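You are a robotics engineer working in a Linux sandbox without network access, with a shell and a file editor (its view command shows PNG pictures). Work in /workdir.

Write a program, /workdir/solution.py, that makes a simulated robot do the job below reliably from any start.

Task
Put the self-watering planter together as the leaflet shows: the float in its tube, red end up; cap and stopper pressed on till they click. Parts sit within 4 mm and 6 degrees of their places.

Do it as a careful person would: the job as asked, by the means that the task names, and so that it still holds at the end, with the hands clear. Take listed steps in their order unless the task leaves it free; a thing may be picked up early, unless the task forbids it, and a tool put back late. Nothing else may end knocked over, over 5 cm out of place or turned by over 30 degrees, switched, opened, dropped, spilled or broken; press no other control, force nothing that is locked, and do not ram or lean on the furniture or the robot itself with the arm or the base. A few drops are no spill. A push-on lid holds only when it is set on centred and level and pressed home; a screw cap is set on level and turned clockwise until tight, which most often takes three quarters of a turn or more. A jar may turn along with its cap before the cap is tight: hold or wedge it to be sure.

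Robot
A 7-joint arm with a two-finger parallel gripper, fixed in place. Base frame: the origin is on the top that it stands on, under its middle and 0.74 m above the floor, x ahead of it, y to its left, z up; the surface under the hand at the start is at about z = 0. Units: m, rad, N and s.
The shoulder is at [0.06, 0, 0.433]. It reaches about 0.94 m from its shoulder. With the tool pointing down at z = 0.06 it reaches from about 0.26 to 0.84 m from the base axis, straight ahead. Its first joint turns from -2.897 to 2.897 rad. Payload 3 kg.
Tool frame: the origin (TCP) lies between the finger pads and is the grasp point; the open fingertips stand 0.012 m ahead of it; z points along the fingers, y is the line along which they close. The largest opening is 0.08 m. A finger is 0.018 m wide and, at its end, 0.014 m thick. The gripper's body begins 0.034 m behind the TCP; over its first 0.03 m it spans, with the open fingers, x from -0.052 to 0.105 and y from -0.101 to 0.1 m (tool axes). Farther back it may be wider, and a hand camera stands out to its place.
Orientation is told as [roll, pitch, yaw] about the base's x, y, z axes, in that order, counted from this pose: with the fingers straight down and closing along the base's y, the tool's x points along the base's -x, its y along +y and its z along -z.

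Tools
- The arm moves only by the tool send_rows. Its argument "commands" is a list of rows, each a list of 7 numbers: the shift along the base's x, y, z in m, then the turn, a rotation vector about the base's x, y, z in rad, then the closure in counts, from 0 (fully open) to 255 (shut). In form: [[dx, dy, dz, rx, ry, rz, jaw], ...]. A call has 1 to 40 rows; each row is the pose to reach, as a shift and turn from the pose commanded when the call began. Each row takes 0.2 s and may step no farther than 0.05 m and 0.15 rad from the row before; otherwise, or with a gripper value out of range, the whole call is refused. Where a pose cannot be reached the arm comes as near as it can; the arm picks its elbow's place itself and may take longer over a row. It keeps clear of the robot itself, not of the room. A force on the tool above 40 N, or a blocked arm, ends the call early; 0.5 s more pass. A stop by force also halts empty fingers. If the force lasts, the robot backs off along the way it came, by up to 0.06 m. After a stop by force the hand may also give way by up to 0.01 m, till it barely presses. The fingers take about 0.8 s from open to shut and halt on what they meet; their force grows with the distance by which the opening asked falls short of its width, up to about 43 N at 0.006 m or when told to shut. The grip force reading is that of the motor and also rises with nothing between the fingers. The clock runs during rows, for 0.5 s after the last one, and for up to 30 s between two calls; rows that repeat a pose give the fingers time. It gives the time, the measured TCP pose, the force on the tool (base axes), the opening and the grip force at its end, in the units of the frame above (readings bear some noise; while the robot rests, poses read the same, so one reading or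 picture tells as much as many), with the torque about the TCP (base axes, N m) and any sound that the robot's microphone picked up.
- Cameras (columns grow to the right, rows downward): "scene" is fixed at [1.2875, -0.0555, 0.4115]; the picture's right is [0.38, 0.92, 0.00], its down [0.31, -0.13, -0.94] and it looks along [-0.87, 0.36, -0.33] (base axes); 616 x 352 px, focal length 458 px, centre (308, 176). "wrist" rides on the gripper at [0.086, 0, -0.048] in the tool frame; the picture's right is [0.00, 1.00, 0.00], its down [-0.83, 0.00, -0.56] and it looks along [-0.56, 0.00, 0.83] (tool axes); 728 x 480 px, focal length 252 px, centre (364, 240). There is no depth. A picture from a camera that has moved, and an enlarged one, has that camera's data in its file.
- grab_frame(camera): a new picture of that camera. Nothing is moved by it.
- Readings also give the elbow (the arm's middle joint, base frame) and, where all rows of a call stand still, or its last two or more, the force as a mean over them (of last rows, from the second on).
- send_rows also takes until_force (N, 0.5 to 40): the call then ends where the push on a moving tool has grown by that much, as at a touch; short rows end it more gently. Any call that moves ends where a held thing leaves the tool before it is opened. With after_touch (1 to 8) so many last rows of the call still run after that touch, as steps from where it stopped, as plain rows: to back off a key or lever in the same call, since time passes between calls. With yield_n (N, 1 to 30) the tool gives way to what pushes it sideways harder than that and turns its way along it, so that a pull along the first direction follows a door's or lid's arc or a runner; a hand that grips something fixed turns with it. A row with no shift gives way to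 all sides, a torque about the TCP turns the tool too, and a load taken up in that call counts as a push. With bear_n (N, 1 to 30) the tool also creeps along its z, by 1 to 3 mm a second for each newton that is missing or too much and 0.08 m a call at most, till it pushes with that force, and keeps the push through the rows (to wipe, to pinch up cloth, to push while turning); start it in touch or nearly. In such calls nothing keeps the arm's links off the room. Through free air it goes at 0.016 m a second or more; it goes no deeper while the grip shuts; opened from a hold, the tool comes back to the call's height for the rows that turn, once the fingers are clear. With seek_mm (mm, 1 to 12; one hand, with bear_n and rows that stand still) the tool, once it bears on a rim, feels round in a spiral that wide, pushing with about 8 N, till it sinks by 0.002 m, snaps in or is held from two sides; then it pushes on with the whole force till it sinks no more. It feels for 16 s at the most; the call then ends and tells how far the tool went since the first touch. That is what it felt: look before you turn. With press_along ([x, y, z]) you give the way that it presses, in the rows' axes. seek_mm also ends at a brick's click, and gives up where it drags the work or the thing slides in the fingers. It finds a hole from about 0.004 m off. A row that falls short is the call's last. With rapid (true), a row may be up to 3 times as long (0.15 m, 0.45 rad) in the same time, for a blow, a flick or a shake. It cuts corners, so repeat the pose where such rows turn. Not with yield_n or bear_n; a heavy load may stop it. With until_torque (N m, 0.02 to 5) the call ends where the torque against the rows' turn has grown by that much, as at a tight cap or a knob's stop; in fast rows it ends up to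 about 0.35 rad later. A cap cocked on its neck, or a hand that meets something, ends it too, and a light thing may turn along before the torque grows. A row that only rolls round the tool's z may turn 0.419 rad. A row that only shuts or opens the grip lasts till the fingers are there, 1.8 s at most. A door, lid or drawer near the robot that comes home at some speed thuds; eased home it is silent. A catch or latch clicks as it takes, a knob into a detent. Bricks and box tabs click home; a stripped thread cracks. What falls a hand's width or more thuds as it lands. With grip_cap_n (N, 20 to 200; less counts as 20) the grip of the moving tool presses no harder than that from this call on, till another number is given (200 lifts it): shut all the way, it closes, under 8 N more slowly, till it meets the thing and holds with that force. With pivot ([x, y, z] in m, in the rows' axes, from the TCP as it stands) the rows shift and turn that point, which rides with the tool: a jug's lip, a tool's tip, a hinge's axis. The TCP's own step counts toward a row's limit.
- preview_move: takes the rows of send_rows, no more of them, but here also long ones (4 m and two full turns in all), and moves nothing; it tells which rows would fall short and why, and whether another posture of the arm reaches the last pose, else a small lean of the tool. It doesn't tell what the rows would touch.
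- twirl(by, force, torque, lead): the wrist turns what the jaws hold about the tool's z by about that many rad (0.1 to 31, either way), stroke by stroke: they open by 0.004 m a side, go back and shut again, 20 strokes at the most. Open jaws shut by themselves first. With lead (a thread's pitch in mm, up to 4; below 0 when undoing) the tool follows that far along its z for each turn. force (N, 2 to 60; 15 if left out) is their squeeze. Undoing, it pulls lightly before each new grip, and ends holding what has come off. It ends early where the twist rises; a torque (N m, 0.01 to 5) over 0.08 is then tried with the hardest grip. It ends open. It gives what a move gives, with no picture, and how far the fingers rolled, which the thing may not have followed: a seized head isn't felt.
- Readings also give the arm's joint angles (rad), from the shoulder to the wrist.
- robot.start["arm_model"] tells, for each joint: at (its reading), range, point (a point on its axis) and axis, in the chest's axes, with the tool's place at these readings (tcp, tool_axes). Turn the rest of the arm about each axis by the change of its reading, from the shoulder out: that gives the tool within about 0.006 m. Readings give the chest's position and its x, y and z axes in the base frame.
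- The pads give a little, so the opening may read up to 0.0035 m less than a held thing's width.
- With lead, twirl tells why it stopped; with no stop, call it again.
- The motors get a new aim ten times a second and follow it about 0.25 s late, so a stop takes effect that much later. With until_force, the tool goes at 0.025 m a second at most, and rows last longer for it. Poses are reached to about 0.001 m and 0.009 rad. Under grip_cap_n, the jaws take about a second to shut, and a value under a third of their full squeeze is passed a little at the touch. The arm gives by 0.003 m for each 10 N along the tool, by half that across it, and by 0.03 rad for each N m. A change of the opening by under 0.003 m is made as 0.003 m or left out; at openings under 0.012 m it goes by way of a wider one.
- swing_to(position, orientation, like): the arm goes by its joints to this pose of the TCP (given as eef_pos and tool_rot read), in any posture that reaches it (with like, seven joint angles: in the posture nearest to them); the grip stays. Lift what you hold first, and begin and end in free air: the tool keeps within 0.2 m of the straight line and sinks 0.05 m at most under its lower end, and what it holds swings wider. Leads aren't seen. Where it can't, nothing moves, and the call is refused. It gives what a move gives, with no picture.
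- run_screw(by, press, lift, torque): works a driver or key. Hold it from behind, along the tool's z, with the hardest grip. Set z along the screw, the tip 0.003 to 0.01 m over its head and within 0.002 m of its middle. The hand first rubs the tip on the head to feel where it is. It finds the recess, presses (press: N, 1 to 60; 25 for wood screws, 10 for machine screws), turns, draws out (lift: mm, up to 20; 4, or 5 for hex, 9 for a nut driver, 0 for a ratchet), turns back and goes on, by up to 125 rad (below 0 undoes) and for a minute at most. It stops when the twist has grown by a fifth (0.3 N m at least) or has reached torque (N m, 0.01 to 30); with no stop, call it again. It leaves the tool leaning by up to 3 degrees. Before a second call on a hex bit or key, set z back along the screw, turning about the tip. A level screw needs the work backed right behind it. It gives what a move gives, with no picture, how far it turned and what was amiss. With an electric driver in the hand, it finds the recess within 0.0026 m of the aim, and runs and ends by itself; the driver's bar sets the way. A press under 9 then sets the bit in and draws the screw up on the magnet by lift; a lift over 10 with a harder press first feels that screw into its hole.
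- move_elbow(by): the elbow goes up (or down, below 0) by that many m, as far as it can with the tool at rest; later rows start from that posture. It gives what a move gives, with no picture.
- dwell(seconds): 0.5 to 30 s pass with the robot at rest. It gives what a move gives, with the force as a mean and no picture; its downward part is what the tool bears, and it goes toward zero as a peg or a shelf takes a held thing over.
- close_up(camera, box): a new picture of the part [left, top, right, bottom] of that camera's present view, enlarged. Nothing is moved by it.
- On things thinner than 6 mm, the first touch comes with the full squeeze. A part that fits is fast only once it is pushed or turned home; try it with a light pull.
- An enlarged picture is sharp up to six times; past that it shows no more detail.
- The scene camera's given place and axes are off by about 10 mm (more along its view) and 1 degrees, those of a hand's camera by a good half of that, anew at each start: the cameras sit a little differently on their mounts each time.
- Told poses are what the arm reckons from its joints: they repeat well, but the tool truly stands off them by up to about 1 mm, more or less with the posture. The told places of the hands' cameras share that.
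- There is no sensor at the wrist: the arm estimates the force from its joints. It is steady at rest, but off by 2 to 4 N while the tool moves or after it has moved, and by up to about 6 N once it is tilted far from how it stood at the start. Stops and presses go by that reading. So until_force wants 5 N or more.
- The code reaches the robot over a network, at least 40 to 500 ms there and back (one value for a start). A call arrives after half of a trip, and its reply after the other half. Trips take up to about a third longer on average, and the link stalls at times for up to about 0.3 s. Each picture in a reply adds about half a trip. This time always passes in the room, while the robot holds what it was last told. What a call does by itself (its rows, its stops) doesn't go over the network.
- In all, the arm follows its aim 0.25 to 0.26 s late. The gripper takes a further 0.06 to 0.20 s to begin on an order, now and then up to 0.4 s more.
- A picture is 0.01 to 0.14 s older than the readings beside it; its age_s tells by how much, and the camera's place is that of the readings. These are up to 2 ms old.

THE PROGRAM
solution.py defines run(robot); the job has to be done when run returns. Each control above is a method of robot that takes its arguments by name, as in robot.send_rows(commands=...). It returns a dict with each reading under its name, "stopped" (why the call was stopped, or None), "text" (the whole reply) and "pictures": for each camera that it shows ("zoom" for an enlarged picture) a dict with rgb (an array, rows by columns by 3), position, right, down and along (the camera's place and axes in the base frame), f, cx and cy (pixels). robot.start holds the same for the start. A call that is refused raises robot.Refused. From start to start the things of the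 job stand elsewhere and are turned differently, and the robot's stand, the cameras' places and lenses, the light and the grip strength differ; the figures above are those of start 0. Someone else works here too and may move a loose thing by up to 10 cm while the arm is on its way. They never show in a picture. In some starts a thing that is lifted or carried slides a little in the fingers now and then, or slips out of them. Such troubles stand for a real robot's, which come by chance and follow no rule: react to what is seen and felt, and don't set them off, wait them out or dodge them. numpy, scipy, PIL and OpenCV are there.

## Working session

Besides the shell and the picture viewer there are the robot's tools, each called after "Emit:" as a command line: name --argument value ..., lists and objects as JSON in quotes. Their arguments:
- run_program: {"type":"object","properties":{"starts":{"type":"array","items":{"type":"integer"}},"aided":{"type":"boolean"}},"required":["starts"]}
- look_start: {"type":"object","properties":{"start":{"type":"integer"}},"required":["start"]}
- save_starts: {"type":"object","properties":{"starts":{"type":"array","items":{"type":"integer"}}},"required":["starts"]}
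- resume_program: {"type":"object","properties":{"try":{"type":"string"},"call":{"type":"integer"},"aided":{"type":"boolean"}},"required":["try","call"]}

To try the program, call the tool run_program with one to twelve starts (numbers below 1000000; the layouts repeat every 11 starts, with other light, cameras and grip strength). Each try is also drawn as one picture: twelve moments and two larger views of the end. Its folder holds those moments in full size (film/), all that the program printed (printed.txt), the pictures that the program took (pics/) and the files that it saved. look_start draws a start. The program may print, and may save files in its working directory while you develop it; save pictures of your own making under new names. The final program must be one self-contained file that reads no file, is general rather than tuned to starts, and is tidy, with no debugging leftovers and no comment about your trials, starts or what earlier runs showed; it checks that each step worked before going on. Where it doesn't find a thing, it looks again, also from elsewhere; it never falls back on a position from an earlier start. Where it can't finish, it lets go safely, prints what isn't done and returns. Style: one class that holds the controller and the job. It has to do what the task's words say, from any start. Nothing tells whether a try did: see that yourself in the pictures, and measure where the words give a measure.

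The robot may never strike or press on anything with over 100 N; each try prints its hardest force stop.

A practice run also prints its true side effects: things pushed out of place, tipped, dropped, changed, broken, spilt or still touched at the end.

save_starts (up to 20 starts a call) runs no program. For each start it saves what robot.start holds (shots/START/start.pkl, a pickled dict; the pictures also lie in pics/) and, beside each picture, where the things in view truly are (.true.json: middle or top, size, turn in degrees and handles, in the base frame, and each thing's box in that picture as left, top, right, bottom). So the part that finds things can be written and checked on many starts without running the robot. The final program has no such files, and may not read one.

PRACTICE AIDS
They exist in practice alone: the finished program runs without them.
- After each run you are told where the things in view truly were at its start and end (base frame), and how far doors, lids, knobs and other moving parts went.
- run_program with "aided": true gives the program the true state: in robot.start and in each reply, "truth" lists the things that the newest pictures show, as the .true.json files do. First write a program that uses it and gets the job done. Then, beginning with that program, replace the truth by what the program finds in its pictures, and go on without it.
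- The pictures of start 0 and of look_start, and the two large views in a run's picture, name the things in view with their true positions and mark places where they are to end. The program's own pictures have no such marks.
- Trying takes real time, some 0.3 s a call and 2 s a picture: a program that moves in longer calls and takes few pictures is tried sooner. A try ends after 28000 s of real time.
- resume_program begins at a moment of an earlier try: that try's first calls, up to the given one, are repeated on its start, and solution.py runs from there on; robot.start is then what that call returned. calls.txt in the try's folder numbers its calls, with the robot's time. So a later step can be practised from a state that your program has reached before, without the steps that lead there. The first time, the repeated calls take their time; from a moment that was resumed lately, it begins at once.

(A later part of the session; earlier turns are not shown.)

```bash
                elif item.missing or contrast(view, item.part, item.place, colours={item.part.colour})[0] < 0.1:
                    if item.part is not TUBE and self.adopt(view, item, item.place[:3, 3], 0.13, 0.7):
                        shown.append(id(item))
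        return shown

    def stations(self):
        """Points of the table to look at: round the trough first, then everywhere in reach."""
        picture = self.robot.grab_frame(camera='scene')['pictures']['scene']
        view = make_view(picture, colour_cast(picture['rgb']), np.eye(4))
        _, _, stats, middles = cv2.connectedComponentsWithStats((likeness(view, 'teal') > 0.6).astype(np.uint8))
        first = np.array([0.45, 0.0, 0.0])
        if len(stats) > 1:
            ray = rays(view, middles[1 + stats[1:, cv2.CC_STAT_AREA].argmax()])
            first = (view.eye[:3, 3] + ray * (0.04 - view.eye[2, 3]) / ray[2]) * [1, 1, 0]
        yield first
        if not self.trough.missing:
            yield from (apply(self.trough.place, [side, 0, 0]) for side in (-0.3, 0.3))
        grid = [SHOULDER * [1, 1, 0] + turn(angle * UP)[:, 0] * radius
                for angle in np.arange(-2.2, 2.3, 0.55) for radius in (0.38, 0.65)]
        yield from sorted(grid, key=lambda point: norm(point - first))

    def survey(self):
        """Finds all things and what stands around them, and calibrates the camera on the way."""
        self.grip(0.08)
        self.move([np.r_[self.pose[:2], max(self.pose[2], 0.33), self.pose[3:]]])
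        pairs, views = [], []
        for count, point in enumerate(self.stations()):
            if count > 2 and not any(item.missing for item in self.things):
                break
            if not self.hover_over(point, 0.42, azimuth(point)):
                continue
            first = self.look()
            aside = [shifted(self.pose, side * tool_frame(self.pose)[:3, 1]) for side in (0.04, -0.04)]
            self.move([min(aside, key=strain)])
            pairs.append((first, self.look()))
            views += pairs[-1]
            self.study(views, first)
        self.clutter = self.unexplained(np.vstack([np.zeros((0, 3))] + [raised_points(*pair) for pair in pairs]))
        self.lowest = 0.0
        small = [item.place[:3, 3] for item in (self.float, self.cap, self.stopper) if not item.missing]
        for point, yaw in zip(small[:1] * 2, (1.5, 3.0)):
            if self.hover_over(point, 0.27, azimuth(point) + yaw):
                views.append(self.look())
                self.study(views, views[-1])
        self.clutter = self.unexplained(np.vstack([np.zeros((0, 3))] + [raised_points(*pair) for pair in pairs]))

    def study(self, views, view):
        """Looks for the things still missing in a new view, and fits the camera's mount to all that is known."""
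        if self.trough.missing and self.adopt(view, self.trough, view.eye[:3, 3], 0.5, 0.4):
            self.mount = calibrate([(self.trough, views[-2:])], self.mount)
        for item in self.things[1:]:
            if item.missing and item.part not in (BOARD, TUBE):
                self.adopt(view, item, view.eye[:3, 3], 0.35, 0.8 if item.part is not FLOAT else 0.5)
        if self.board.missing and not self.float.missing and self.adopt(view, self.board, self.float.place[:3, 3], 0.1, 0.5):
            self.board.place = min((self.board.place @ upright(0, 0, 0, flip) for flip in (0, np.pi)),
                                   key=lambda place: norm(apply(place, FLOAT_SOCKET) - self.float.place[:3, 3]))
        if self.tube.missing and not self.board.missing:
            self.adopt(view, self.tube, apply(self.board.place, TUBE_SOCKET), 0.015)
        known = [item for item in self.things if not item.missing]
        for item in known:
            if item.part.size[0] < 0.1:
                ray = apply(item.place, item.part.solids[0][0].mean(0)) - view.eye[:3, 3]
                item.place = frame(ray * (self.ground(item.place[:3, 3]) - item.place[2, 3]) / ray[2]) @ item.place
        sightings = [(item, [other for other in views if norm(other.eye[:3, 3] - item.place[:3, 3]) < 0.55])
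                     for item in known if item.part in (DECK, STOPPER, CAP, BASKET) or len(known) < 5]
        if sightings:
            self.mount = calibrate(sightings, self.mount)
        for other in views:
            other.eye = other.told @ self.mount
        for item in known:
            near = [other for other in views if norm(other.eye[:3, 3] - item.place[:3, 3]) < 0.55]
            item.place = align(near or views, item.part, item.place,
                               (0.01, 0.01, 0, 0, 0, 0.05 * bool(item.part.symmetry)), 0.008)

    def unexplained(self, points):
        """The points that belong to no known thing, each with a column down to the table."""
        known = np.vstack([ROBOT_SKIN] + [apply(item.place, item.part.skin) for item in self.things if not item.missing])
        points = points[cKDTree(known[:, :2]).query(points[:, :2])[0] > 0.04]
        columns = [np.zeros((0, 3))] + [points[points[:, 2] > drop] - drop * UP for drop in np.arange(0, 0.4, 0.025)]
        return np.unique(np.round(np.vstack(columns) / 0.012), axis=0) * 0.012

    def find(self, item):
        """Looks for a loose thing from above its last place, then from round about."""
        if item.place is None:
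            self.survey()
            return not item.missing
        for shift, distance in (((0, 0), 0.24), ((0, 0), 0.36), ((0.1, 0), 0.3), ((-0.1, 0), 0.3), ((0, 0.1), 0.3),
                                ((0, -0.1), 0.3)):
            if self.hover_over(item.place[:3, 3] + [*shift, 0], distance):
                view = self.look()
                if id(item) in self.refresh(view) or self.adopt(view, item, item.place[:3, 3], 0.2):
                    return True
        item.missing = True
        return False

    # ------------------------------------------------------------ handling

    def pick(self, item, target):
        """Takes a thing with a hold that suits its seat; True once it is lifted."""
        for _ in range(4):
            hold = self.plan(item, target)
            if hold is None:
                return False
            before = self.obstacles(near=hold.pose)
            places = [other.place for other in self.things]
            self.grip(hold.opening)
            if not self.move(hold.route, 0.045):
                continue
            if id(item) not in self.refresh(self.look()) and not self.find(item):
                return False
            moved = any(a is not None and norm(a[:3, 3] - other.place[:3, 3]) > 0.004 for a, other in zip(places, self.things))
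            if moved or norm(self.pose - hold.hover) > 1e-6:
                continue
            shift = item.place[:3, 3] - (tool_frame(hold.pose) @ hold.grasp)[:3, 3]
            self.move([shifted(hold.hover, shift)])
            if self.move([shifted(hold.pose, shift)], 0.005, until_force=8) and self.between_fingers(item):
                self.grip(0)
                self.held, self.grasp = item, np.linalg.inv(tool_frame(self.pose)) @ item.place
                self.grasp[1, 3] = hold.grasp[1, 3]
                if self.holding():
                    self.move([shifted(pose, shift) for pose in hold.lift], 0.012)
                    return self.holding()
                self.held = None
                self.grip(hold.opening)
            self.move([shifted(self.pose, 0.055 * hold.way)], 0.015)
        return False

    def between_fingers(self, item):
        view = self.look()
        place = align([view], item.part, item.place, (0.002, 0.002, 0, 0, 0, 0.02 * bool(item.part.symmetry)), 0.003)
        return (norm(place[:3, 3] - item.place[:3, 3]) < 0.003
                and contrast(view, item.part, place, colours={item.part.colour})[0] > 0.08)

    def shift_assembly(self, base, place):
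        """Puts a thing at a new place, along with all that is built into it."""
        change = place @ np.linalg.inv(base.place)
        for item in self.things:
            if item.carrier is base:
                self.shift_assembly(item, change @ item.place)
        base.place = place

    def sight_carrier(self, view, carrier):
        """Refines the place of what a part goes into; False where the view doesn't show it there."""
        covers = [(item.place, item.part.bounds) for item in self.things
                  if item.carrier and item is not carrier and item.part in (BASKET, SEEDLING, STOPPER, TUBE)
                  and carrier.part is DECK]
        if self.held:
            covers.append((tool_frame(self.pose) @ self.grasp, self.held.part.bounds))
        view, looks = screened(view, covers), carrier.part.seated
        place = align([view], looks, carrier.place, (0.004, 0.004, 0.0005, 0, 0, 0.02 * bool(looks.symmetry)))
        line = outline(view, looks, place)
        seen = support(view, looks, place) > 0.45 * min(1, line.share / 0.6) and len(line.points) > 20
        if seen and (carrier.part is not TROUGH or norm(place[:3, 3] - carrier.place[:3, 3]) > 0.003):
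            self.shift_assembly(carrier, place)
        return seen

    def sight_load(self, view):
        """Measures how the held thing lies in the fingers."""
        kind, tool = self.held.part, tool_frame(self.pose)
        give = (0.002, 0.0005, 0.002, 0.01, 0.03, 0.03) if kind is DECK else (0.002, 0.0005, 0.002, 0, 0.03, 0)
        fits = [align([view], kind, tool @ self.grasp, give, reach, tool) for reach in (0.003, 0.012)]
        quality = [support(view, kind, fit) for fit in fits]
        self.grasp = np.linalg.inv(tool) @ fits[int(quality[1] > quality[0] + 0.05)]

    def insert(self, target):
        """Lowers the held thing into its seat and lets go of it there; False where it is still in the hand or lost."""
        item = self.held
        misses = [(0, 0), (0, 0)] + [1.5e-3 * np.array([np.cos(a), np.sin(a)]) for a in np.arange(6) * np.pi / 3]
        for miss in misses:
            release = next((release for release in self.releases(item, self.grasp, target, self.pose[3])[:8]
                            if self.holding() and self.travel(release.hover, [release.pose])), None)
            if release is None:
                return False
            place = target.carrier.place @ target.offset
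            points = np.vstack([apply(tool_frame(self.pose) @ self.grasp, corners(item.part.bounds)),
                                apply(target.carrier.place, corners(target.carrier.part.bounds))])
            view = self.look(None if target.carrier.part.size[0] > 0.1 else points)
            self.sight_load(view)
            if not self.sight_carrier(view, target.carrier):
                self.find_planter()
                continue
            place = frame((*miss, 0)) @ target.carrier.place @ target.offset @ upright(0, 0, 0, release.spin)
            home = pose_of(place @ np.linalg.inv(self.grasp), self.pose[3])
            self.clicked = False
            if not self.move([shifted(home, (target.depth + 0.02) * UP), shifted(home, (target.depth + 0.005) * UP)], 0.015):
                continue
            self.move([shifted(home, (release.drop or -0.003) * UP)], 0.003, until_force=6)
            height = self.pose[2] - home[2] - release.drop
            if self.holding() and height < max(0.003, 0.7 * target.depth * target.clicks):
                if target.clicks:
                    self.press(home)
                self.let_go(release.way)
                item.place = place @ upright(0, 0, 0, -release.spin * (not item.part.symmetry))
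                return True
            self.move([shifted(home, (target.depth + 0.02) * UP)], 0.01)
        return False

    def press(self, home):
        for force in (12, 20, 30):
            if not self.clicked:
                self.move([shifted(home, -(0.002 + force * 0.0004) * UP)], 0.001, until_force=force)

    def let_go(self, way):
        self.grip(self.held.part.width + 0.007)
        self.held = None
        self.move([shifted(self.pose, way * distance) for distance in (0.02, 0.07)], 0.012)

    def find_planter(self):
        pass

    def inspect(self, item, target):
        """Whether a thing sits in its seat."""
        view = self.look()
        self.sight_carrier(view, target.carrier)
        looks, place = item.part.seated, target.carrier.place @ target.offset
        item.place = align([view], looks, item.place, (0.003, 0.003, 0.002, 0, 0, 0.1 * bool(looks.symmetry)))
        error = local(place, item.place[:3, 3])
        return support(view, looks, item.place) > 0.35 and norm(error) < 0.004

    def build_in(self, target):
        """One step of the leaflet; returns the thing that went into the seat, or None."""
        for _ in range(4):
            loose = [item for item in self.things if item.part is target.part and not item.carrier]
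            for item in sorted(loose, key=lambda item: 9 if item.missing else norm(item.place[:2, 3])):
                if (item.missing or item.part is DECK) and not self.find(item):
                    continue
                if self.pick(item, target) and self.insert(target):
                    if self.inspect(item, target):
                        item.carrier = target.carrier
                        return item
                    item.carrier = target.carrier
                    return item
                if self.held:
                    return None
        return None

    def run(self):
        self.survey()
        if self.hover_over(self.trough.place[:3, 3] + 0.07 * UP, 0.25):
            self.trough.place = align([self.look()], TROUGH, self.trough.place, (0.005, 0.005, 0, 0, 0, 0.03))
        self.trough.place = min((self.trough.place @ upright(0, 0, 0, flip) for flip in (0, np.pi)),
                                key=lambda place: abs(wrap(heading(place) - heading(self.board.place))))
        steps = [seat(DECK, self.trough, (0, 0, 0.058), 0.012), seat(STOPPER, self.deck, (0, 0, 0.015), 0.009, clicks=True),
                 seat(TUBE, self.deck, (GAUGE_HOLE, 0, -0.048), 0.053), seat(FLOAT, self.tube, (0, 0, 0.004), 0.1, 0.045),
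                 seat(CAP, self.tube, (0, 0, 0.094), 0.01, clicks=True)]
        steps += [seat(BASKET, self.deck, (x, 0, -0.03), 0.035, 0.003) for x in BASKET_HOLES]
        for target in steps:
            item = self.build_in(target)
            if item is None:
                print('not done:', target.part.name)
                return
            if target.part is BASKET:
                steps.append(seat(SEEDLING, item, (0, 0, 0.004), 0.042, 0.03))
        self.hover_over(self.deck.place[:3, 3], 0.3)


def run(robot):
    PlanterAssembler(robot).run()
EOF
cat > dev/trace.py <<'EOF'


# ---- development only
import pickle, time
_LOG=[]; _T={'truth':[]}
_N={'planter trough':'trough','planter deck':'deck','filler stopper':'stopper','gauge tube':'tube','gauge float':'float','gauge cap':'cap','net basket':'basket','seedling plug':'seedling','seedling board':'board'}
np.set_printoptions(precision=3,suppress=True,linewidth=200)
_F=open('trace.txt','w')
def _p(*a): print(*a,file=_F,flush=True)
def _err(item,place=None):
    place=item.place if place is None else place
    if place is None: return 'None'
    c=apply(place,item.part.middle if item.part is not BOARD else [0,0,.018]); L=[t for t in _T['truth'] if _N.get(t['name'])==item.part.name]
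    if not L: return '%s@%s'%(item.part.name,c)
    t=min(L,key=lambda t:norm(c-t['centre']))
    return '%s@%s err%s'%(item.part.name,c,((c-t['centre'])*1e3).round(1))+(' dyaw%.1f'%np.degrees(wrap(heading(place)-np.radians(t['yaw']),item.part.symmetry)) if item.part.symmetry else '')+' tilt%.1f/%s'%(np.degrees(tilt(place)),t['tilt'])
class _Proxy:
    def __init__(s,r): s._r=r; s.start=r.start; s.Refused=r.Refused; s.n=0
    def __getattr__(s,name):
        def f(**k):
            s.n+=1
            try: r=getattr(s._r,name)(**k)
            except s._r.Refused as e: _p('   #%d REFUSED'%s.n,name,str(e)[:200]); raise
            if r.get('truth') and r.get('pictures'): _T['truth']=r['truth']
            A=_T.get('A')
            if name=='preview_move':
                if r.get('would fall short'): _p('   #%d preview %d rows:'%(s.n,len(k['commands'])),str(r['would fall short'])[:130])
            elif name in('grab_frame','close_up'):
                _LOG.append(dict(tag='c%d'%s.n,pics=r['pictures'],pos=A.reading['eef_pos'],rot=A.reading['tool_rot'],gap=A.reading['finger_gap'],truth=_T['truth'],mount=A.mount,grasp=A.grasp,held=A.held and A.held.part.name,places=[(t.part.name,t.place) for t in A.things]))
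            else:
                _p('   #%d t%.0f %s'%(s.n,r['time'],name[:5]),np.array(r['eef_pos']),np.array(r['tool_rot'][::-1]).round(2),'gap',r['finger_gap'],'F',r['wrist_force'],'q',np.array(r['joint angles']).round(1),k.get('until_force',''),r.get('heard') or '',(r['stopped'] or '')[:90])
            return r
        return f
def _wrap(name,show):
    f=getattr(PlanterAssembler,name)
    def g(self,*a,**k):
        t0=time.process_time(); r=f(self,*a,**k)
        _p(name,'#%d'%self.robot.n,'%.1fs'%(time.process_time()-t0),show(self,r,*a)); return r
    setattr(PlanterAssembler,name,g)
_wrap('study',lambda s,r,*a:(s.mount[:3,3]*1e3).round(1).tolist()+[t.part.name for t in s.things if t.missing])
_wrap('survey',lambda s,r:'\n   '+'\n   '.join(_err(t) for t in s.things))
_wrap('plan',lambda s,r,i,t:(i.part.name,r and (r.pose,round(r.opening,3),r.way,round(r.cost,2))))
_wrap('refresh',lambda s,r,v:[t.part.name for t in s.things if id(t) in r])
_wrap('find',lambda s,r,i:(r,_err(i)))
_wrap('pick',lambda s,r,i,t:(r,i.part.name))
_wrap('between_fingers',lambda s,r,i:(r,_err(i)))
_wrap('sight_load',lambda s,r,v:(_err(s.held,tool_frame(s.pose)@s.grasp),round(support(v,s.held.part,tool_frame(s.pose)@s.grasp),2)))
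_wrap('sight_carrier',lambda s,r,v,c:(r,_err(c)))
_wrap('insert',lambda s,r,t:(r,s.clicked))
_wrap('inspect',lambda s,r,i,t:(r,_err(i),(local(t.carrier.place@t.offset,i.place[:3,3])*1e3).round(1)))
for _n in globals().get('_MORE',()): _wrap(_n,lambda s,r,*a:str(r)[:60])
def run(robot):
    A=_T['A']=PlanterAssembler(_Proxy(robot))
    try: A.run()
    finally: pickle.dump(_LOG,open('log.pkl','wb'))
EOF
cat > mk.sh <<'EOF'
#!/bin/sh
cd /workdir
if [ "$1" = final ]; then cat src/*.py > solution.py; else cat src/*.py dev/trace.py > solution.py; fi
python3 -m py_compile solution.py && wc -l solution.py
EOF
chmod +x mk.sh && ./mk.sh
```

```text
1220 solution.py
```

Emit:
run_program --starts '[0]' --aided true

```text
start 0: the program ran to its end; ended at 947 s after 559 calls; force stops 25, the hardest at 40 N; side effects: none; picture: runs/012_start0/film.png
truly, at the start (base frame, m): planter trough middle [0.443, 0.282, 0.035], turned 2.0 degrees; planter deck middle [0.131, 0.299, 0.012], turned 24.0 degrees; gauge tube middle [0.645, 0.235, 0.061], turned 0.0 degrees; gauge float middle [0.705, 0.235, 0.053], turned 0.0 degrees; net basket middle [0.635, 0.315, 0.032], turned 0.0 degrees; seedling plug middle [0.775, 0.315, 0.056], turned 0.0 degrees; net basket middle [0.707, 0.315, 0.032], turned 0.0 degrees; seedling plug middle [0.838, 0.315, 0.056], turned 0.0 degrees; filler stopper middle [0.835, 0.235, 0.021], turned 0.0 degrees; gauge cap middle [0.77, 0.235, 0.016], turned 0.0 degrees; seedling board middle [0.735, 0.28, 0.018], turned 0.0 degrees
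truly, at the end (base frame, m): planter trough middle [0.443, 0.282, 0.035], turned 2.0 degrees; planter deck middle [0.445, 0.282, 0.07], turned 2.0 degrees; gauge tube middle [0.553, 0.285, 0.062], turned 3.0 degrees; gauge float middle [0.552, 0.286, 0.058], turned 10.0 degrees; net basket middle [0.501, 0.285, 0.051], turned -31.0 degrees; seedling plug middle [0.501, 0.283, 0.079], turned -48.0 degrees; net basket middle [0.387, 0.28, 0.051], turned -43.0 degrees; seedling plug middle [0.388, 0.281, 0.079], turned 1.0 degrees; filler stopper middle [0.445, 0.282, 0.084], turned -13.0 degrees; gauge cap middle [0.553, 0.285, 0.111], turned 3.0 degrees; yellow t-shirt middle [0.526, 0.508, 0.032], its own corners (two of the hem, then the upper outer ends) [[0.53, 0.429, 0.001], [0.522, 0.501, 0.001], [0.624, 0.557, 0.001], [0.449, 0.453, 0.001]], the middle of its top edge [0.548, 0.592, 0.005], 20% lying open; planter leaflet middle [0.144, 0.54, 0.133], turned 5.0 degrees; seedling board middle [0.735, 0.28, 0.018], turned 0.0 degrees
```

```bash
cd /workdir; ls; wc -l src/*; ls runs/012_start0; wc runs/012_start0/trace.txt; cat src/a_geometry.py
```

```text
__pycache__
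dev
mk.sh
mont.py
pics
runs
shots
solution.py
src
start0
v
  211 src/a_geometry.py
   96 src/b_parts.py
  318 src/c_vision.py
  540 src/d_job.py
 1165 total
calls.txt
film
film.png
log.pkl
pics
printed.txt
solution.py
trace.txt
  444 11432 62005 runs/012_start0/trace.txt
"""Assembles the self-watering planter in the order of its leaflet.

The wrist camera finds every part by fitting its outline; grasps and paths are
chosen against a model of the hand and of what stands around. Every step is
checked, and repeated from a new look where it did not work.
"""
import itertools
from types import SimpleNamespace

import cv2
import numpy as np
from scipy.spatial import cKDTree
from scipy.spatial.transform import Rotation

UP = np.array([0.0, 0.0, 1.0])


# ---------------------------------------------------------------- geometry

def turn(rotvec):
    return Rotation.from_rotvec(rotvec).as_matrix()


def frame(position=(0, 0, 0), axes=None):
    out = np.eye(4)
    out[:3, 3] = position
    if axes is not None:
        out[:3, :3] = axes
    return out


def upright(x, y, z, yaw=0.0):
    return frame((x, y, z), turn(yaw * UP))


def apply(place, points):
    return np.asarray(points) @ place[:3, :3].T + place[:3, 3]


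def local(place, points):
    return (np.asarray(points) - place[:3, 3]) @ place[:3, :3]


def heading(place):
    return np.arctan2(place[1, 0], place[0, 0])


def tilt(place):
    return np.arccos(np.clip(place[2, 2], -1, 1))


def wrap(angle, period=2 * np.pi):
    return (angle + period / 2) % period - period / 2


def norm(vectors):
    return np.linalg.norm(vectors, axis=-1)


def ramp(value, start, end):
    return np.clip((value - start) / (end - start), 0, 1)


def ring(radius, z, x=0.0, count=36):
    angle = np.arange(count) * 2 * np.pi / count
    return np.stack([x + radius * np.cos(angle), radius * np.sin(angle), np.full(count, z)], 1)


def lathe(*profile):
    return np.vstack([ring(radius, z) for radius, z in profile])


def rounded_rectangle(length, width, radius, z):
    points = ring(radius, z, count=24) @ turn(UP * np.pi / 24).T
    points[:, :2] += np.sign(points[:, :2]) * [length / 2 - radius, width / 2 - radius]
    return points


def box(x, y, z):
    """A box from its three ranges, as [middle, half size]."""
    ranges = np.array([x, y, z], float)
    return np.stack([ranges.mean(1), np.ptp(ranges, axis=1) / 2])


def corners(boxes):
    signs = np.array(list(itertools.product((-1, 1), repeat=3)))
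    return (boxes[:, None, 0] + signs * boxes[:, None, 1]).reshape(-1, 3)


def box_skin(block, step=0.005):
    """Points on the faces of a box."""
    lines = [np.linspace(-half, half, int(2 * half / step) + 2) for half in block[1]]
    points = np.stack(np.meshgrid(*lines), -1).reshape(-1, 3)
    return block[0] + points[(abs(points) > block[1] - 1e-9).any(1)]


def round_skin(*profile, step=0.005):
    """Points on the surface that a profile of (radius, z) sweeps."""
    rings = []
    for a, b in itertools.pairwise(np.array(profile, float)):
        for radius, z in np.linspace(a, b, int(norm(b - a) / step) + 2):
            rings.append(ring(radius, z, count=int(2 * np.pi * radius / step) + 1))
    return np.vstack(rings)


# ---------------------------------------------------------------- the robot
# A pose of the hand is (x, y, z, yaw, lean, roll). Its yaw is not wrapped, so it also tells how far the wrist is wound.
# A lean above 0 raises the camera's side of the hand.

SHOULDER = np.array([0.06, 0.0, 0.433])
WRIST_WIND = (-2.077, 3.648)
FINGERS_DOWN = np.diag([-1.0, 1.0, -1.0])
MOUNTING_PLATE = box((-0.2, 0.148), (-0.135, 0.2145), (0.066, 0.1))
POLE = box((-0.19, -0.14), (0.147, 0.197), (0.1, 0.7))
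ROBOT_SKIN = np.vstack([box_skin(MOUNTING_PLATE, 0.008),
                        round_skin((0.045, 0.1), (0.045, 0.112), (0.025, 0.112), (0.025, 0.7), step=0.012) + POLE[0] * [1, 1, 0],
                        round_skin((0.13, 0), (0.13, 0.066), step=0.01),
                        round_skin((0.1, 0.1), (0.1, 0.35), (0.13, 0.38), (0.13, 0.55), step=0.02) + SHOULDER * [1, 1, 0]])


def tool_frame(pose):
    return frame(pose[:3], Rotation.from_euler('ZYX', pose[3:]).as_matrix() @ FINGERS_DOWN)


def azimuth(point):
    return np.arctan2(point[1] - SHOULDER[1], point[0] - SHOULDER[0])


def pose_of(tool, yaw=None):
    """The pose of a tool frame, with the yaw nearest to the given one, or else to the middle of the wrist's range."""
    pose = np.r_[tool[:3, 3], Rotation.from_matrix(tool[:3, :3] @ FINGERS_DOWN).as_euler('ZYX')]
    yaw = azimuth(apply(tool, -0.207 * UP)) + np.mean(WRIST_WIND) if yaw is None else yaw
    pose[3] = yaw + wrap(pose[3] - yaw)
    return pose


def shifted(pose, shift):
    return pose + np.r_[shift, 0, 0, 0]


def strain(pose):
    """A rough measure of how awkward a pose is for the arm: 0 at ease, above 1 out of its reach."""
    tool = tool_frame(pose)
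    flange = apply(tool, -0.207 * UP)
    outward = (flange - SHOULDER) * [1, 1, 0]
    outward -= (outward @ tool[:3, 2]) * tool[:3, 2]
    wrist = flange - 0.088 * outward / norm(outward)
    stretch, wind = norm(wrist - SHOULDER), pose[3] - azimuth(flange)
    past_pole = abs(azimuth(wrist) - 0.1 * np.sign(azimuth(wrist)))
    return max(0, (stretch - 0.66) / 0.054, (0.27 - stretch) / 0.06, (past_pole - 1.75) / 0.35,
               (WRIST_WIND[0] + 0.5 - wind) / 0.55, (wind - WRIST_WIND[1] + 0.5) / 0.55)


def finger_boxes(gap):
    half = gap / 2
    sections = [(0.009, 0.0, 0.015, -0.0095, 0.012), (0.0105, 0.002, 0.020, -0.021, -0.0095),
                (0.0105, 0.005, 0.026, -0.034, -0.021)]
    return np.array([box((-x, x), sorted((side * (half + inner), side * (half + outer))), (back, front))
                     for x, inner, outer, back, front in sections for side in (-1, 1)])


def hand_bodies(gap, camera):
    """The hand as (frame, boxes) in the tool's frame."""
    housing = [box((-0.021, 0.021), (-0.102, 0.102), (-0.05, -0.034)),
               box((-0.026, 0.026), (-0.102, 0.102), (-0.07, -0.05)),
               box((-0.032, 0.032), (-0.102, 0.102), (-0.105, -0.07)),
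               box((-0.053, -0.02), (-0.017, 0.017), (-0.085, -0.043)),
               box((-0.045, 0.045), (-0.088, 0.045), (-0.15, -0.105)),
               box((-0.06, 0.06), (-0.06, 0.06), (-0.27, -0.15))]
    return [(np.eye(4), np.vstack([finger_boxes(gap), housing])),
            (camera, np.array([box((-0.017, 0.017), (-0.017, 0.017), (-0.03, 0.002))])),
            (frame((0.06, 0, -0.08), turn([0, -0.58, 0])), np.array([box((-0.04, 0.04), (-0.012, 0.012), (-0.01, 0.01))]))]


def clearance(pose, bodies, obstacles, enough=0.02):
    """The least distance of bodies that ride on the tool from the table and from obstacles (x, y, z, radius)."""
    tool, least = tool_frame(pose), enough
    for place, boxes in bodies:
        ends = corners(boxes)
        least = min(least, apply(tool @ place, ends)[:, 2].min())
        points = local(tool @ place, obstacles[:, :3])
        near = ((points > ends.min(0) - 2 * enough) & (points < ends.max(0) + 2 * enough)).all(1)
        if near.any():
            beyond = abs(points[near, None] - boxes[:, 0]) - boxes[:, 1]
            distance = norm(np.maximum(beyond, 0)) + np.minimum(beyond.max(-1), 0)
            least = min(least, (distance.min(1) - obstacles[near, 3]).min())
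    return least


def spread(poses, step, angle):
    """The poses along straight legs through the given ones, the first left out."""
    out = []
    for a, b in itertools.pairwise(poses):
        count = np.ceil(max(norm(b[:3] - a[:3]) / step, abs(b[3:] - a[3:]).sum() / angle, 1))
        out.extend(np.linspace(a, b, int(count) + 1)[1:])
    return out


def sweep(start, goal):
    """Poses that lead from one pose to another round the robot's column."""
    ends = np.array([[azimuth(pose), norm((pose - np.r_[SHOULDER, 0, 0, 0])[:2]), *pose[2:]] for pose in (start, goal)])
    count = int(max(abs(ends[1] - ends[0]) / [0.3, 9, 9, 0.9, 9, 9])) + 2
    return [np.r_[SHOULDER[:2] + radius * np.array([np.cos(angle), np.sin(angle)]), rest]
            for angle, radius, *rest in np.linspace(*ends, count)]


def eased(pose, straighten):
    """A pose like this one at an easy distance from the robot, where the hand can turn freely."""
    outward = pose[:2] - SHOULDER[:2]
    radius = np.clip(norm(outward), 0.36, 0.6)
    return np.r_[SHOULDER[:2] + outward * radius / norm(outward), pose[2:4], pose[4:] * (not straighten)]
```

```bash
cd /workdir; cat src/b_parts.py
```

```text
# ---------------------------------------------------------------- the parts
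# A part's own frame has its origin under the middle of its foot.

BASKET_HOLES = (0.056, -0.056)
GAUGE_HOLE = 0.108
FLOAT_SOCKET = np.array([-0.03, -0.045, 0.009])
TUBE_SOCKET = np.array([-0.09, -0.045, 0.009])


def shape(name, solids, holes=(), symmetry=0.0, sunk=False):
    """How a part looks: convex solids with their colours, and the rims of holes through the first of them.

    symmetry is the turn about z after which it looks the same (0: round); walls hide the near edges of a sunk one.
    """
    points = np.vstack([solid for solid, _ in solids])
    return SimpleNamespace(name=name, solids=solids, holes=holes, symmetry=symmetry, sunk=sunk, colour=solids[0][1],
                           size=np.ptp(solids[0][0], axis=0), middle=points[:, 2].max() / 2 * UP)


def part(looks, skin, seated=None, **handling):
    """skin: points on its surface; seated: how it looks once it is built in.

    handling: width between the pads, level of the fingertips over its foot, and the leans of the hand, the best first.
    """
    low, high = skin.min(0), skin.max(0)
    return SimpleNamespace(**vars(looks), skin=skin, bounds=np.array([[low + high, high - low]]) / 2,
                           seated=seated or looks, **handling)


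def make_parts():
    gentle = (0.0, -0.12, 0.12, -0.22, 0.22, -0.32, 0.32, -0.42, 0.42, 0.55, -0.5, 0.68)
    walls = box_skin(box((-0.135, 0.135), (-0.05, 0.05), (0.02, 0.07)), 0.004)
    walls = np.vstack([walls[(abs(walls[:, :2]) > [0.134, 0.049]).any(1)], walls * [0.963, 0.9, 1]])
    walls = walls[(abs(walls[:, :2]) > [0.129, 0.044]).any(1) & (walls[:, 2] > 0.03)]
    trough = part(shape('trough', [(np.vstack([rounded_rectangle(0.264, 0.097, 0.011, 0.001),
                                               rounded_rectangle(0.2698, 0.098, 0.011, 0.0685),
                                               rounded_rectangle(0.267, 0.095, 0.01, 0.07)]), 'teal')],
                        symmetry=np.pi), walls)

    board_top = box_skin(box((-0.135, 0.135), (-0.08, 0.08), (0.009, 0.009)), 0.008)
    board = part(shape('board', [(np.vstack([rounded_rectangle(0.27, 0.16, 0.001, z) for z in (0, 0.009)]), 'wood')],
                       symmetry=np.pi),
                 np.vstack([board_top, box_skin(box((-0.113, -0.01), (-0.065, -0.025), (0.009, 0.035)))]))

    plate = [(np.vstack([rounded_rectangle(0.2553, 0.0853, 0.007, z) for z in (0, 0.005)]), 'clay'),
             (lathe((0.0152, 0.005), (0.0152, 0.024)), 'clay')]
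    bores = list(zip((*BASKET_HOLES, GAUGE_HOLE), (0.025, 0.025, 0.0123)))
    holes = [(ring(radius, 0, x), ring(radius, 0.005, x)) for x, radius in bores]
    top = box_skin(box((-0.128, 0.128), (-0.043, 0.043), (0.005, 0.005)))
    for x, radius in bores:
        top = top[norm(top[:, :2] - [x, 0]) > radius]
    deck = part(shape('deck', plate, holes, 2 * np.pi),
                np.vstack([top, round_skin((0.0152, 0.005), (0.0152, 0.024), (0.011, 0.024))]),
                shape('deck', plate, holes, 2 * np.pi, sunk=True), width=0.0304, tips=0.0075, leans=gentle)

    head = (lathe((0.0143, 0.009), (0.0153, 0.01), (0.0153, 0.0228), (0.0141, 0.024)), 'blue')
    stopper = part(shape('stopper', [head, (lathe((0.0096, 0), (0.0096, 0.009)), 'blue')]),
                   round_skin((0.0096, 0), (0.0153, 0.009), (0.0153, 0.024), (0, 0.024)), shape('stopper', [head]),
                   width=0.0306, tips=0.0105, leans=gentle)

    collar = (lathe((0.0155, 0.053), (0.0155, 0.057)), 'smoke')
    tube = part(shape('tube', [collar, (lathe((0.01125, 0), (0.01125, 0.104)), 'clear')]),
                np.vstack([round_skin((0.01125, 0), (0.01125, 0.104)), ring(0.0155, 0.057)]),
                shape('tube', [collar, (lathe((0.01125, 0.057), (0.01125, 0.104)), 'clear')]),
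                width=0.0225, tips=0.079, leans=gentle)

    knob = (lathe((0.005, 0.0685), (0.006, 0.0695), (0.006, 0.086), (0.0045, 0.088)), 'red')
    float_ = part(shape('float', [knob, (lathe((0.002, 0.036), (0.002, 0.0685)), 'red'),
                                  (lathe((0.007, 0), (0.007, 0.035)), 'clear')]),
                  round_skin((0.007, 0), (0.007, 0.036), (0.002, 0.038), (0.002, 0.066), (0.006, 0.0685),
                             (0.006, 0.088), (0, 0.088)),
                  shape('float', [(knob[0], 'pink')]), width=0.012, tips=0.072, leans=gentle)

    cap = part(shape('cap', [(lathe((0.015, 0), (0.015, 0.013), (0.014, 0.014)), 'green')]),
               round_skin((0.015, 0), (0.015, 0.014), (0, 0.014)), width=0.03, tips=0.003, leans=gentle)

    rim = (lathe((0.029, 0.035), (0.029, 0.046)), 'black')
    basket = part(shape('basket', [rim, (lathe((0.0188, 0), (0.0223, 0.035)), 'black')]),
                  round_skin((0.0188, 0), (0.0223, 0.035), (0.029, 0.035), (0.029, 0.046), (0.021, 0.046)),
                  shape('basket', [rim]), width=0.058, tips=0.038, leans=gentle)

    leaves = [(np.reshape(rim_mm, (-1, 3)) / 1000, 'green') for rim_mm in (
        (-1, 0, 79, 8, 8, 85, 12, 15, 86, 6, 23, 92.5, 0, 33, 94, -5.5, 24, 92, -10.5, 13, 91, -10, 6, 85),
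        (0, -1, 79, -9, -8, 84.5, -10.5, -14, 88, -6, -24, 90, 0, -33, 91, 5, -24, 90, 10, -15, 88, 11, -7, 84))]
    crown = ((0.0186, 0.042), (0.0182, 0.051), (0.0165, 0.053))
    seedling = part(shape('seedling', [(lathe((0.0134, 0), (0.0144, 0.001), *crown), 'soil')] + leaves, symmetry=np.pi),
                    np.vstack([round_skin((0.0144, 0), *crown, (0.002, 0.053), (0.002, 0.078)),
                               box_skin(box((-0.012, 0.012), (-0.034, 0.034), (0.08, 0.095)))]),
                    shape('seedling', [(lathe(*crown), 'soil')] + leaves, symmetry=np.pi),
                    width=0.0365, tips=0.035, leans=(0.75, 0.82, 0.9))
    return trough, board, deck, stopper, tube, float_, cap, basket, seedling


TROUGH, BOARD, DECK, STOPPER, TUBE, FLOAT, CAP, BASKET, SEEDLING = make_parts()
```

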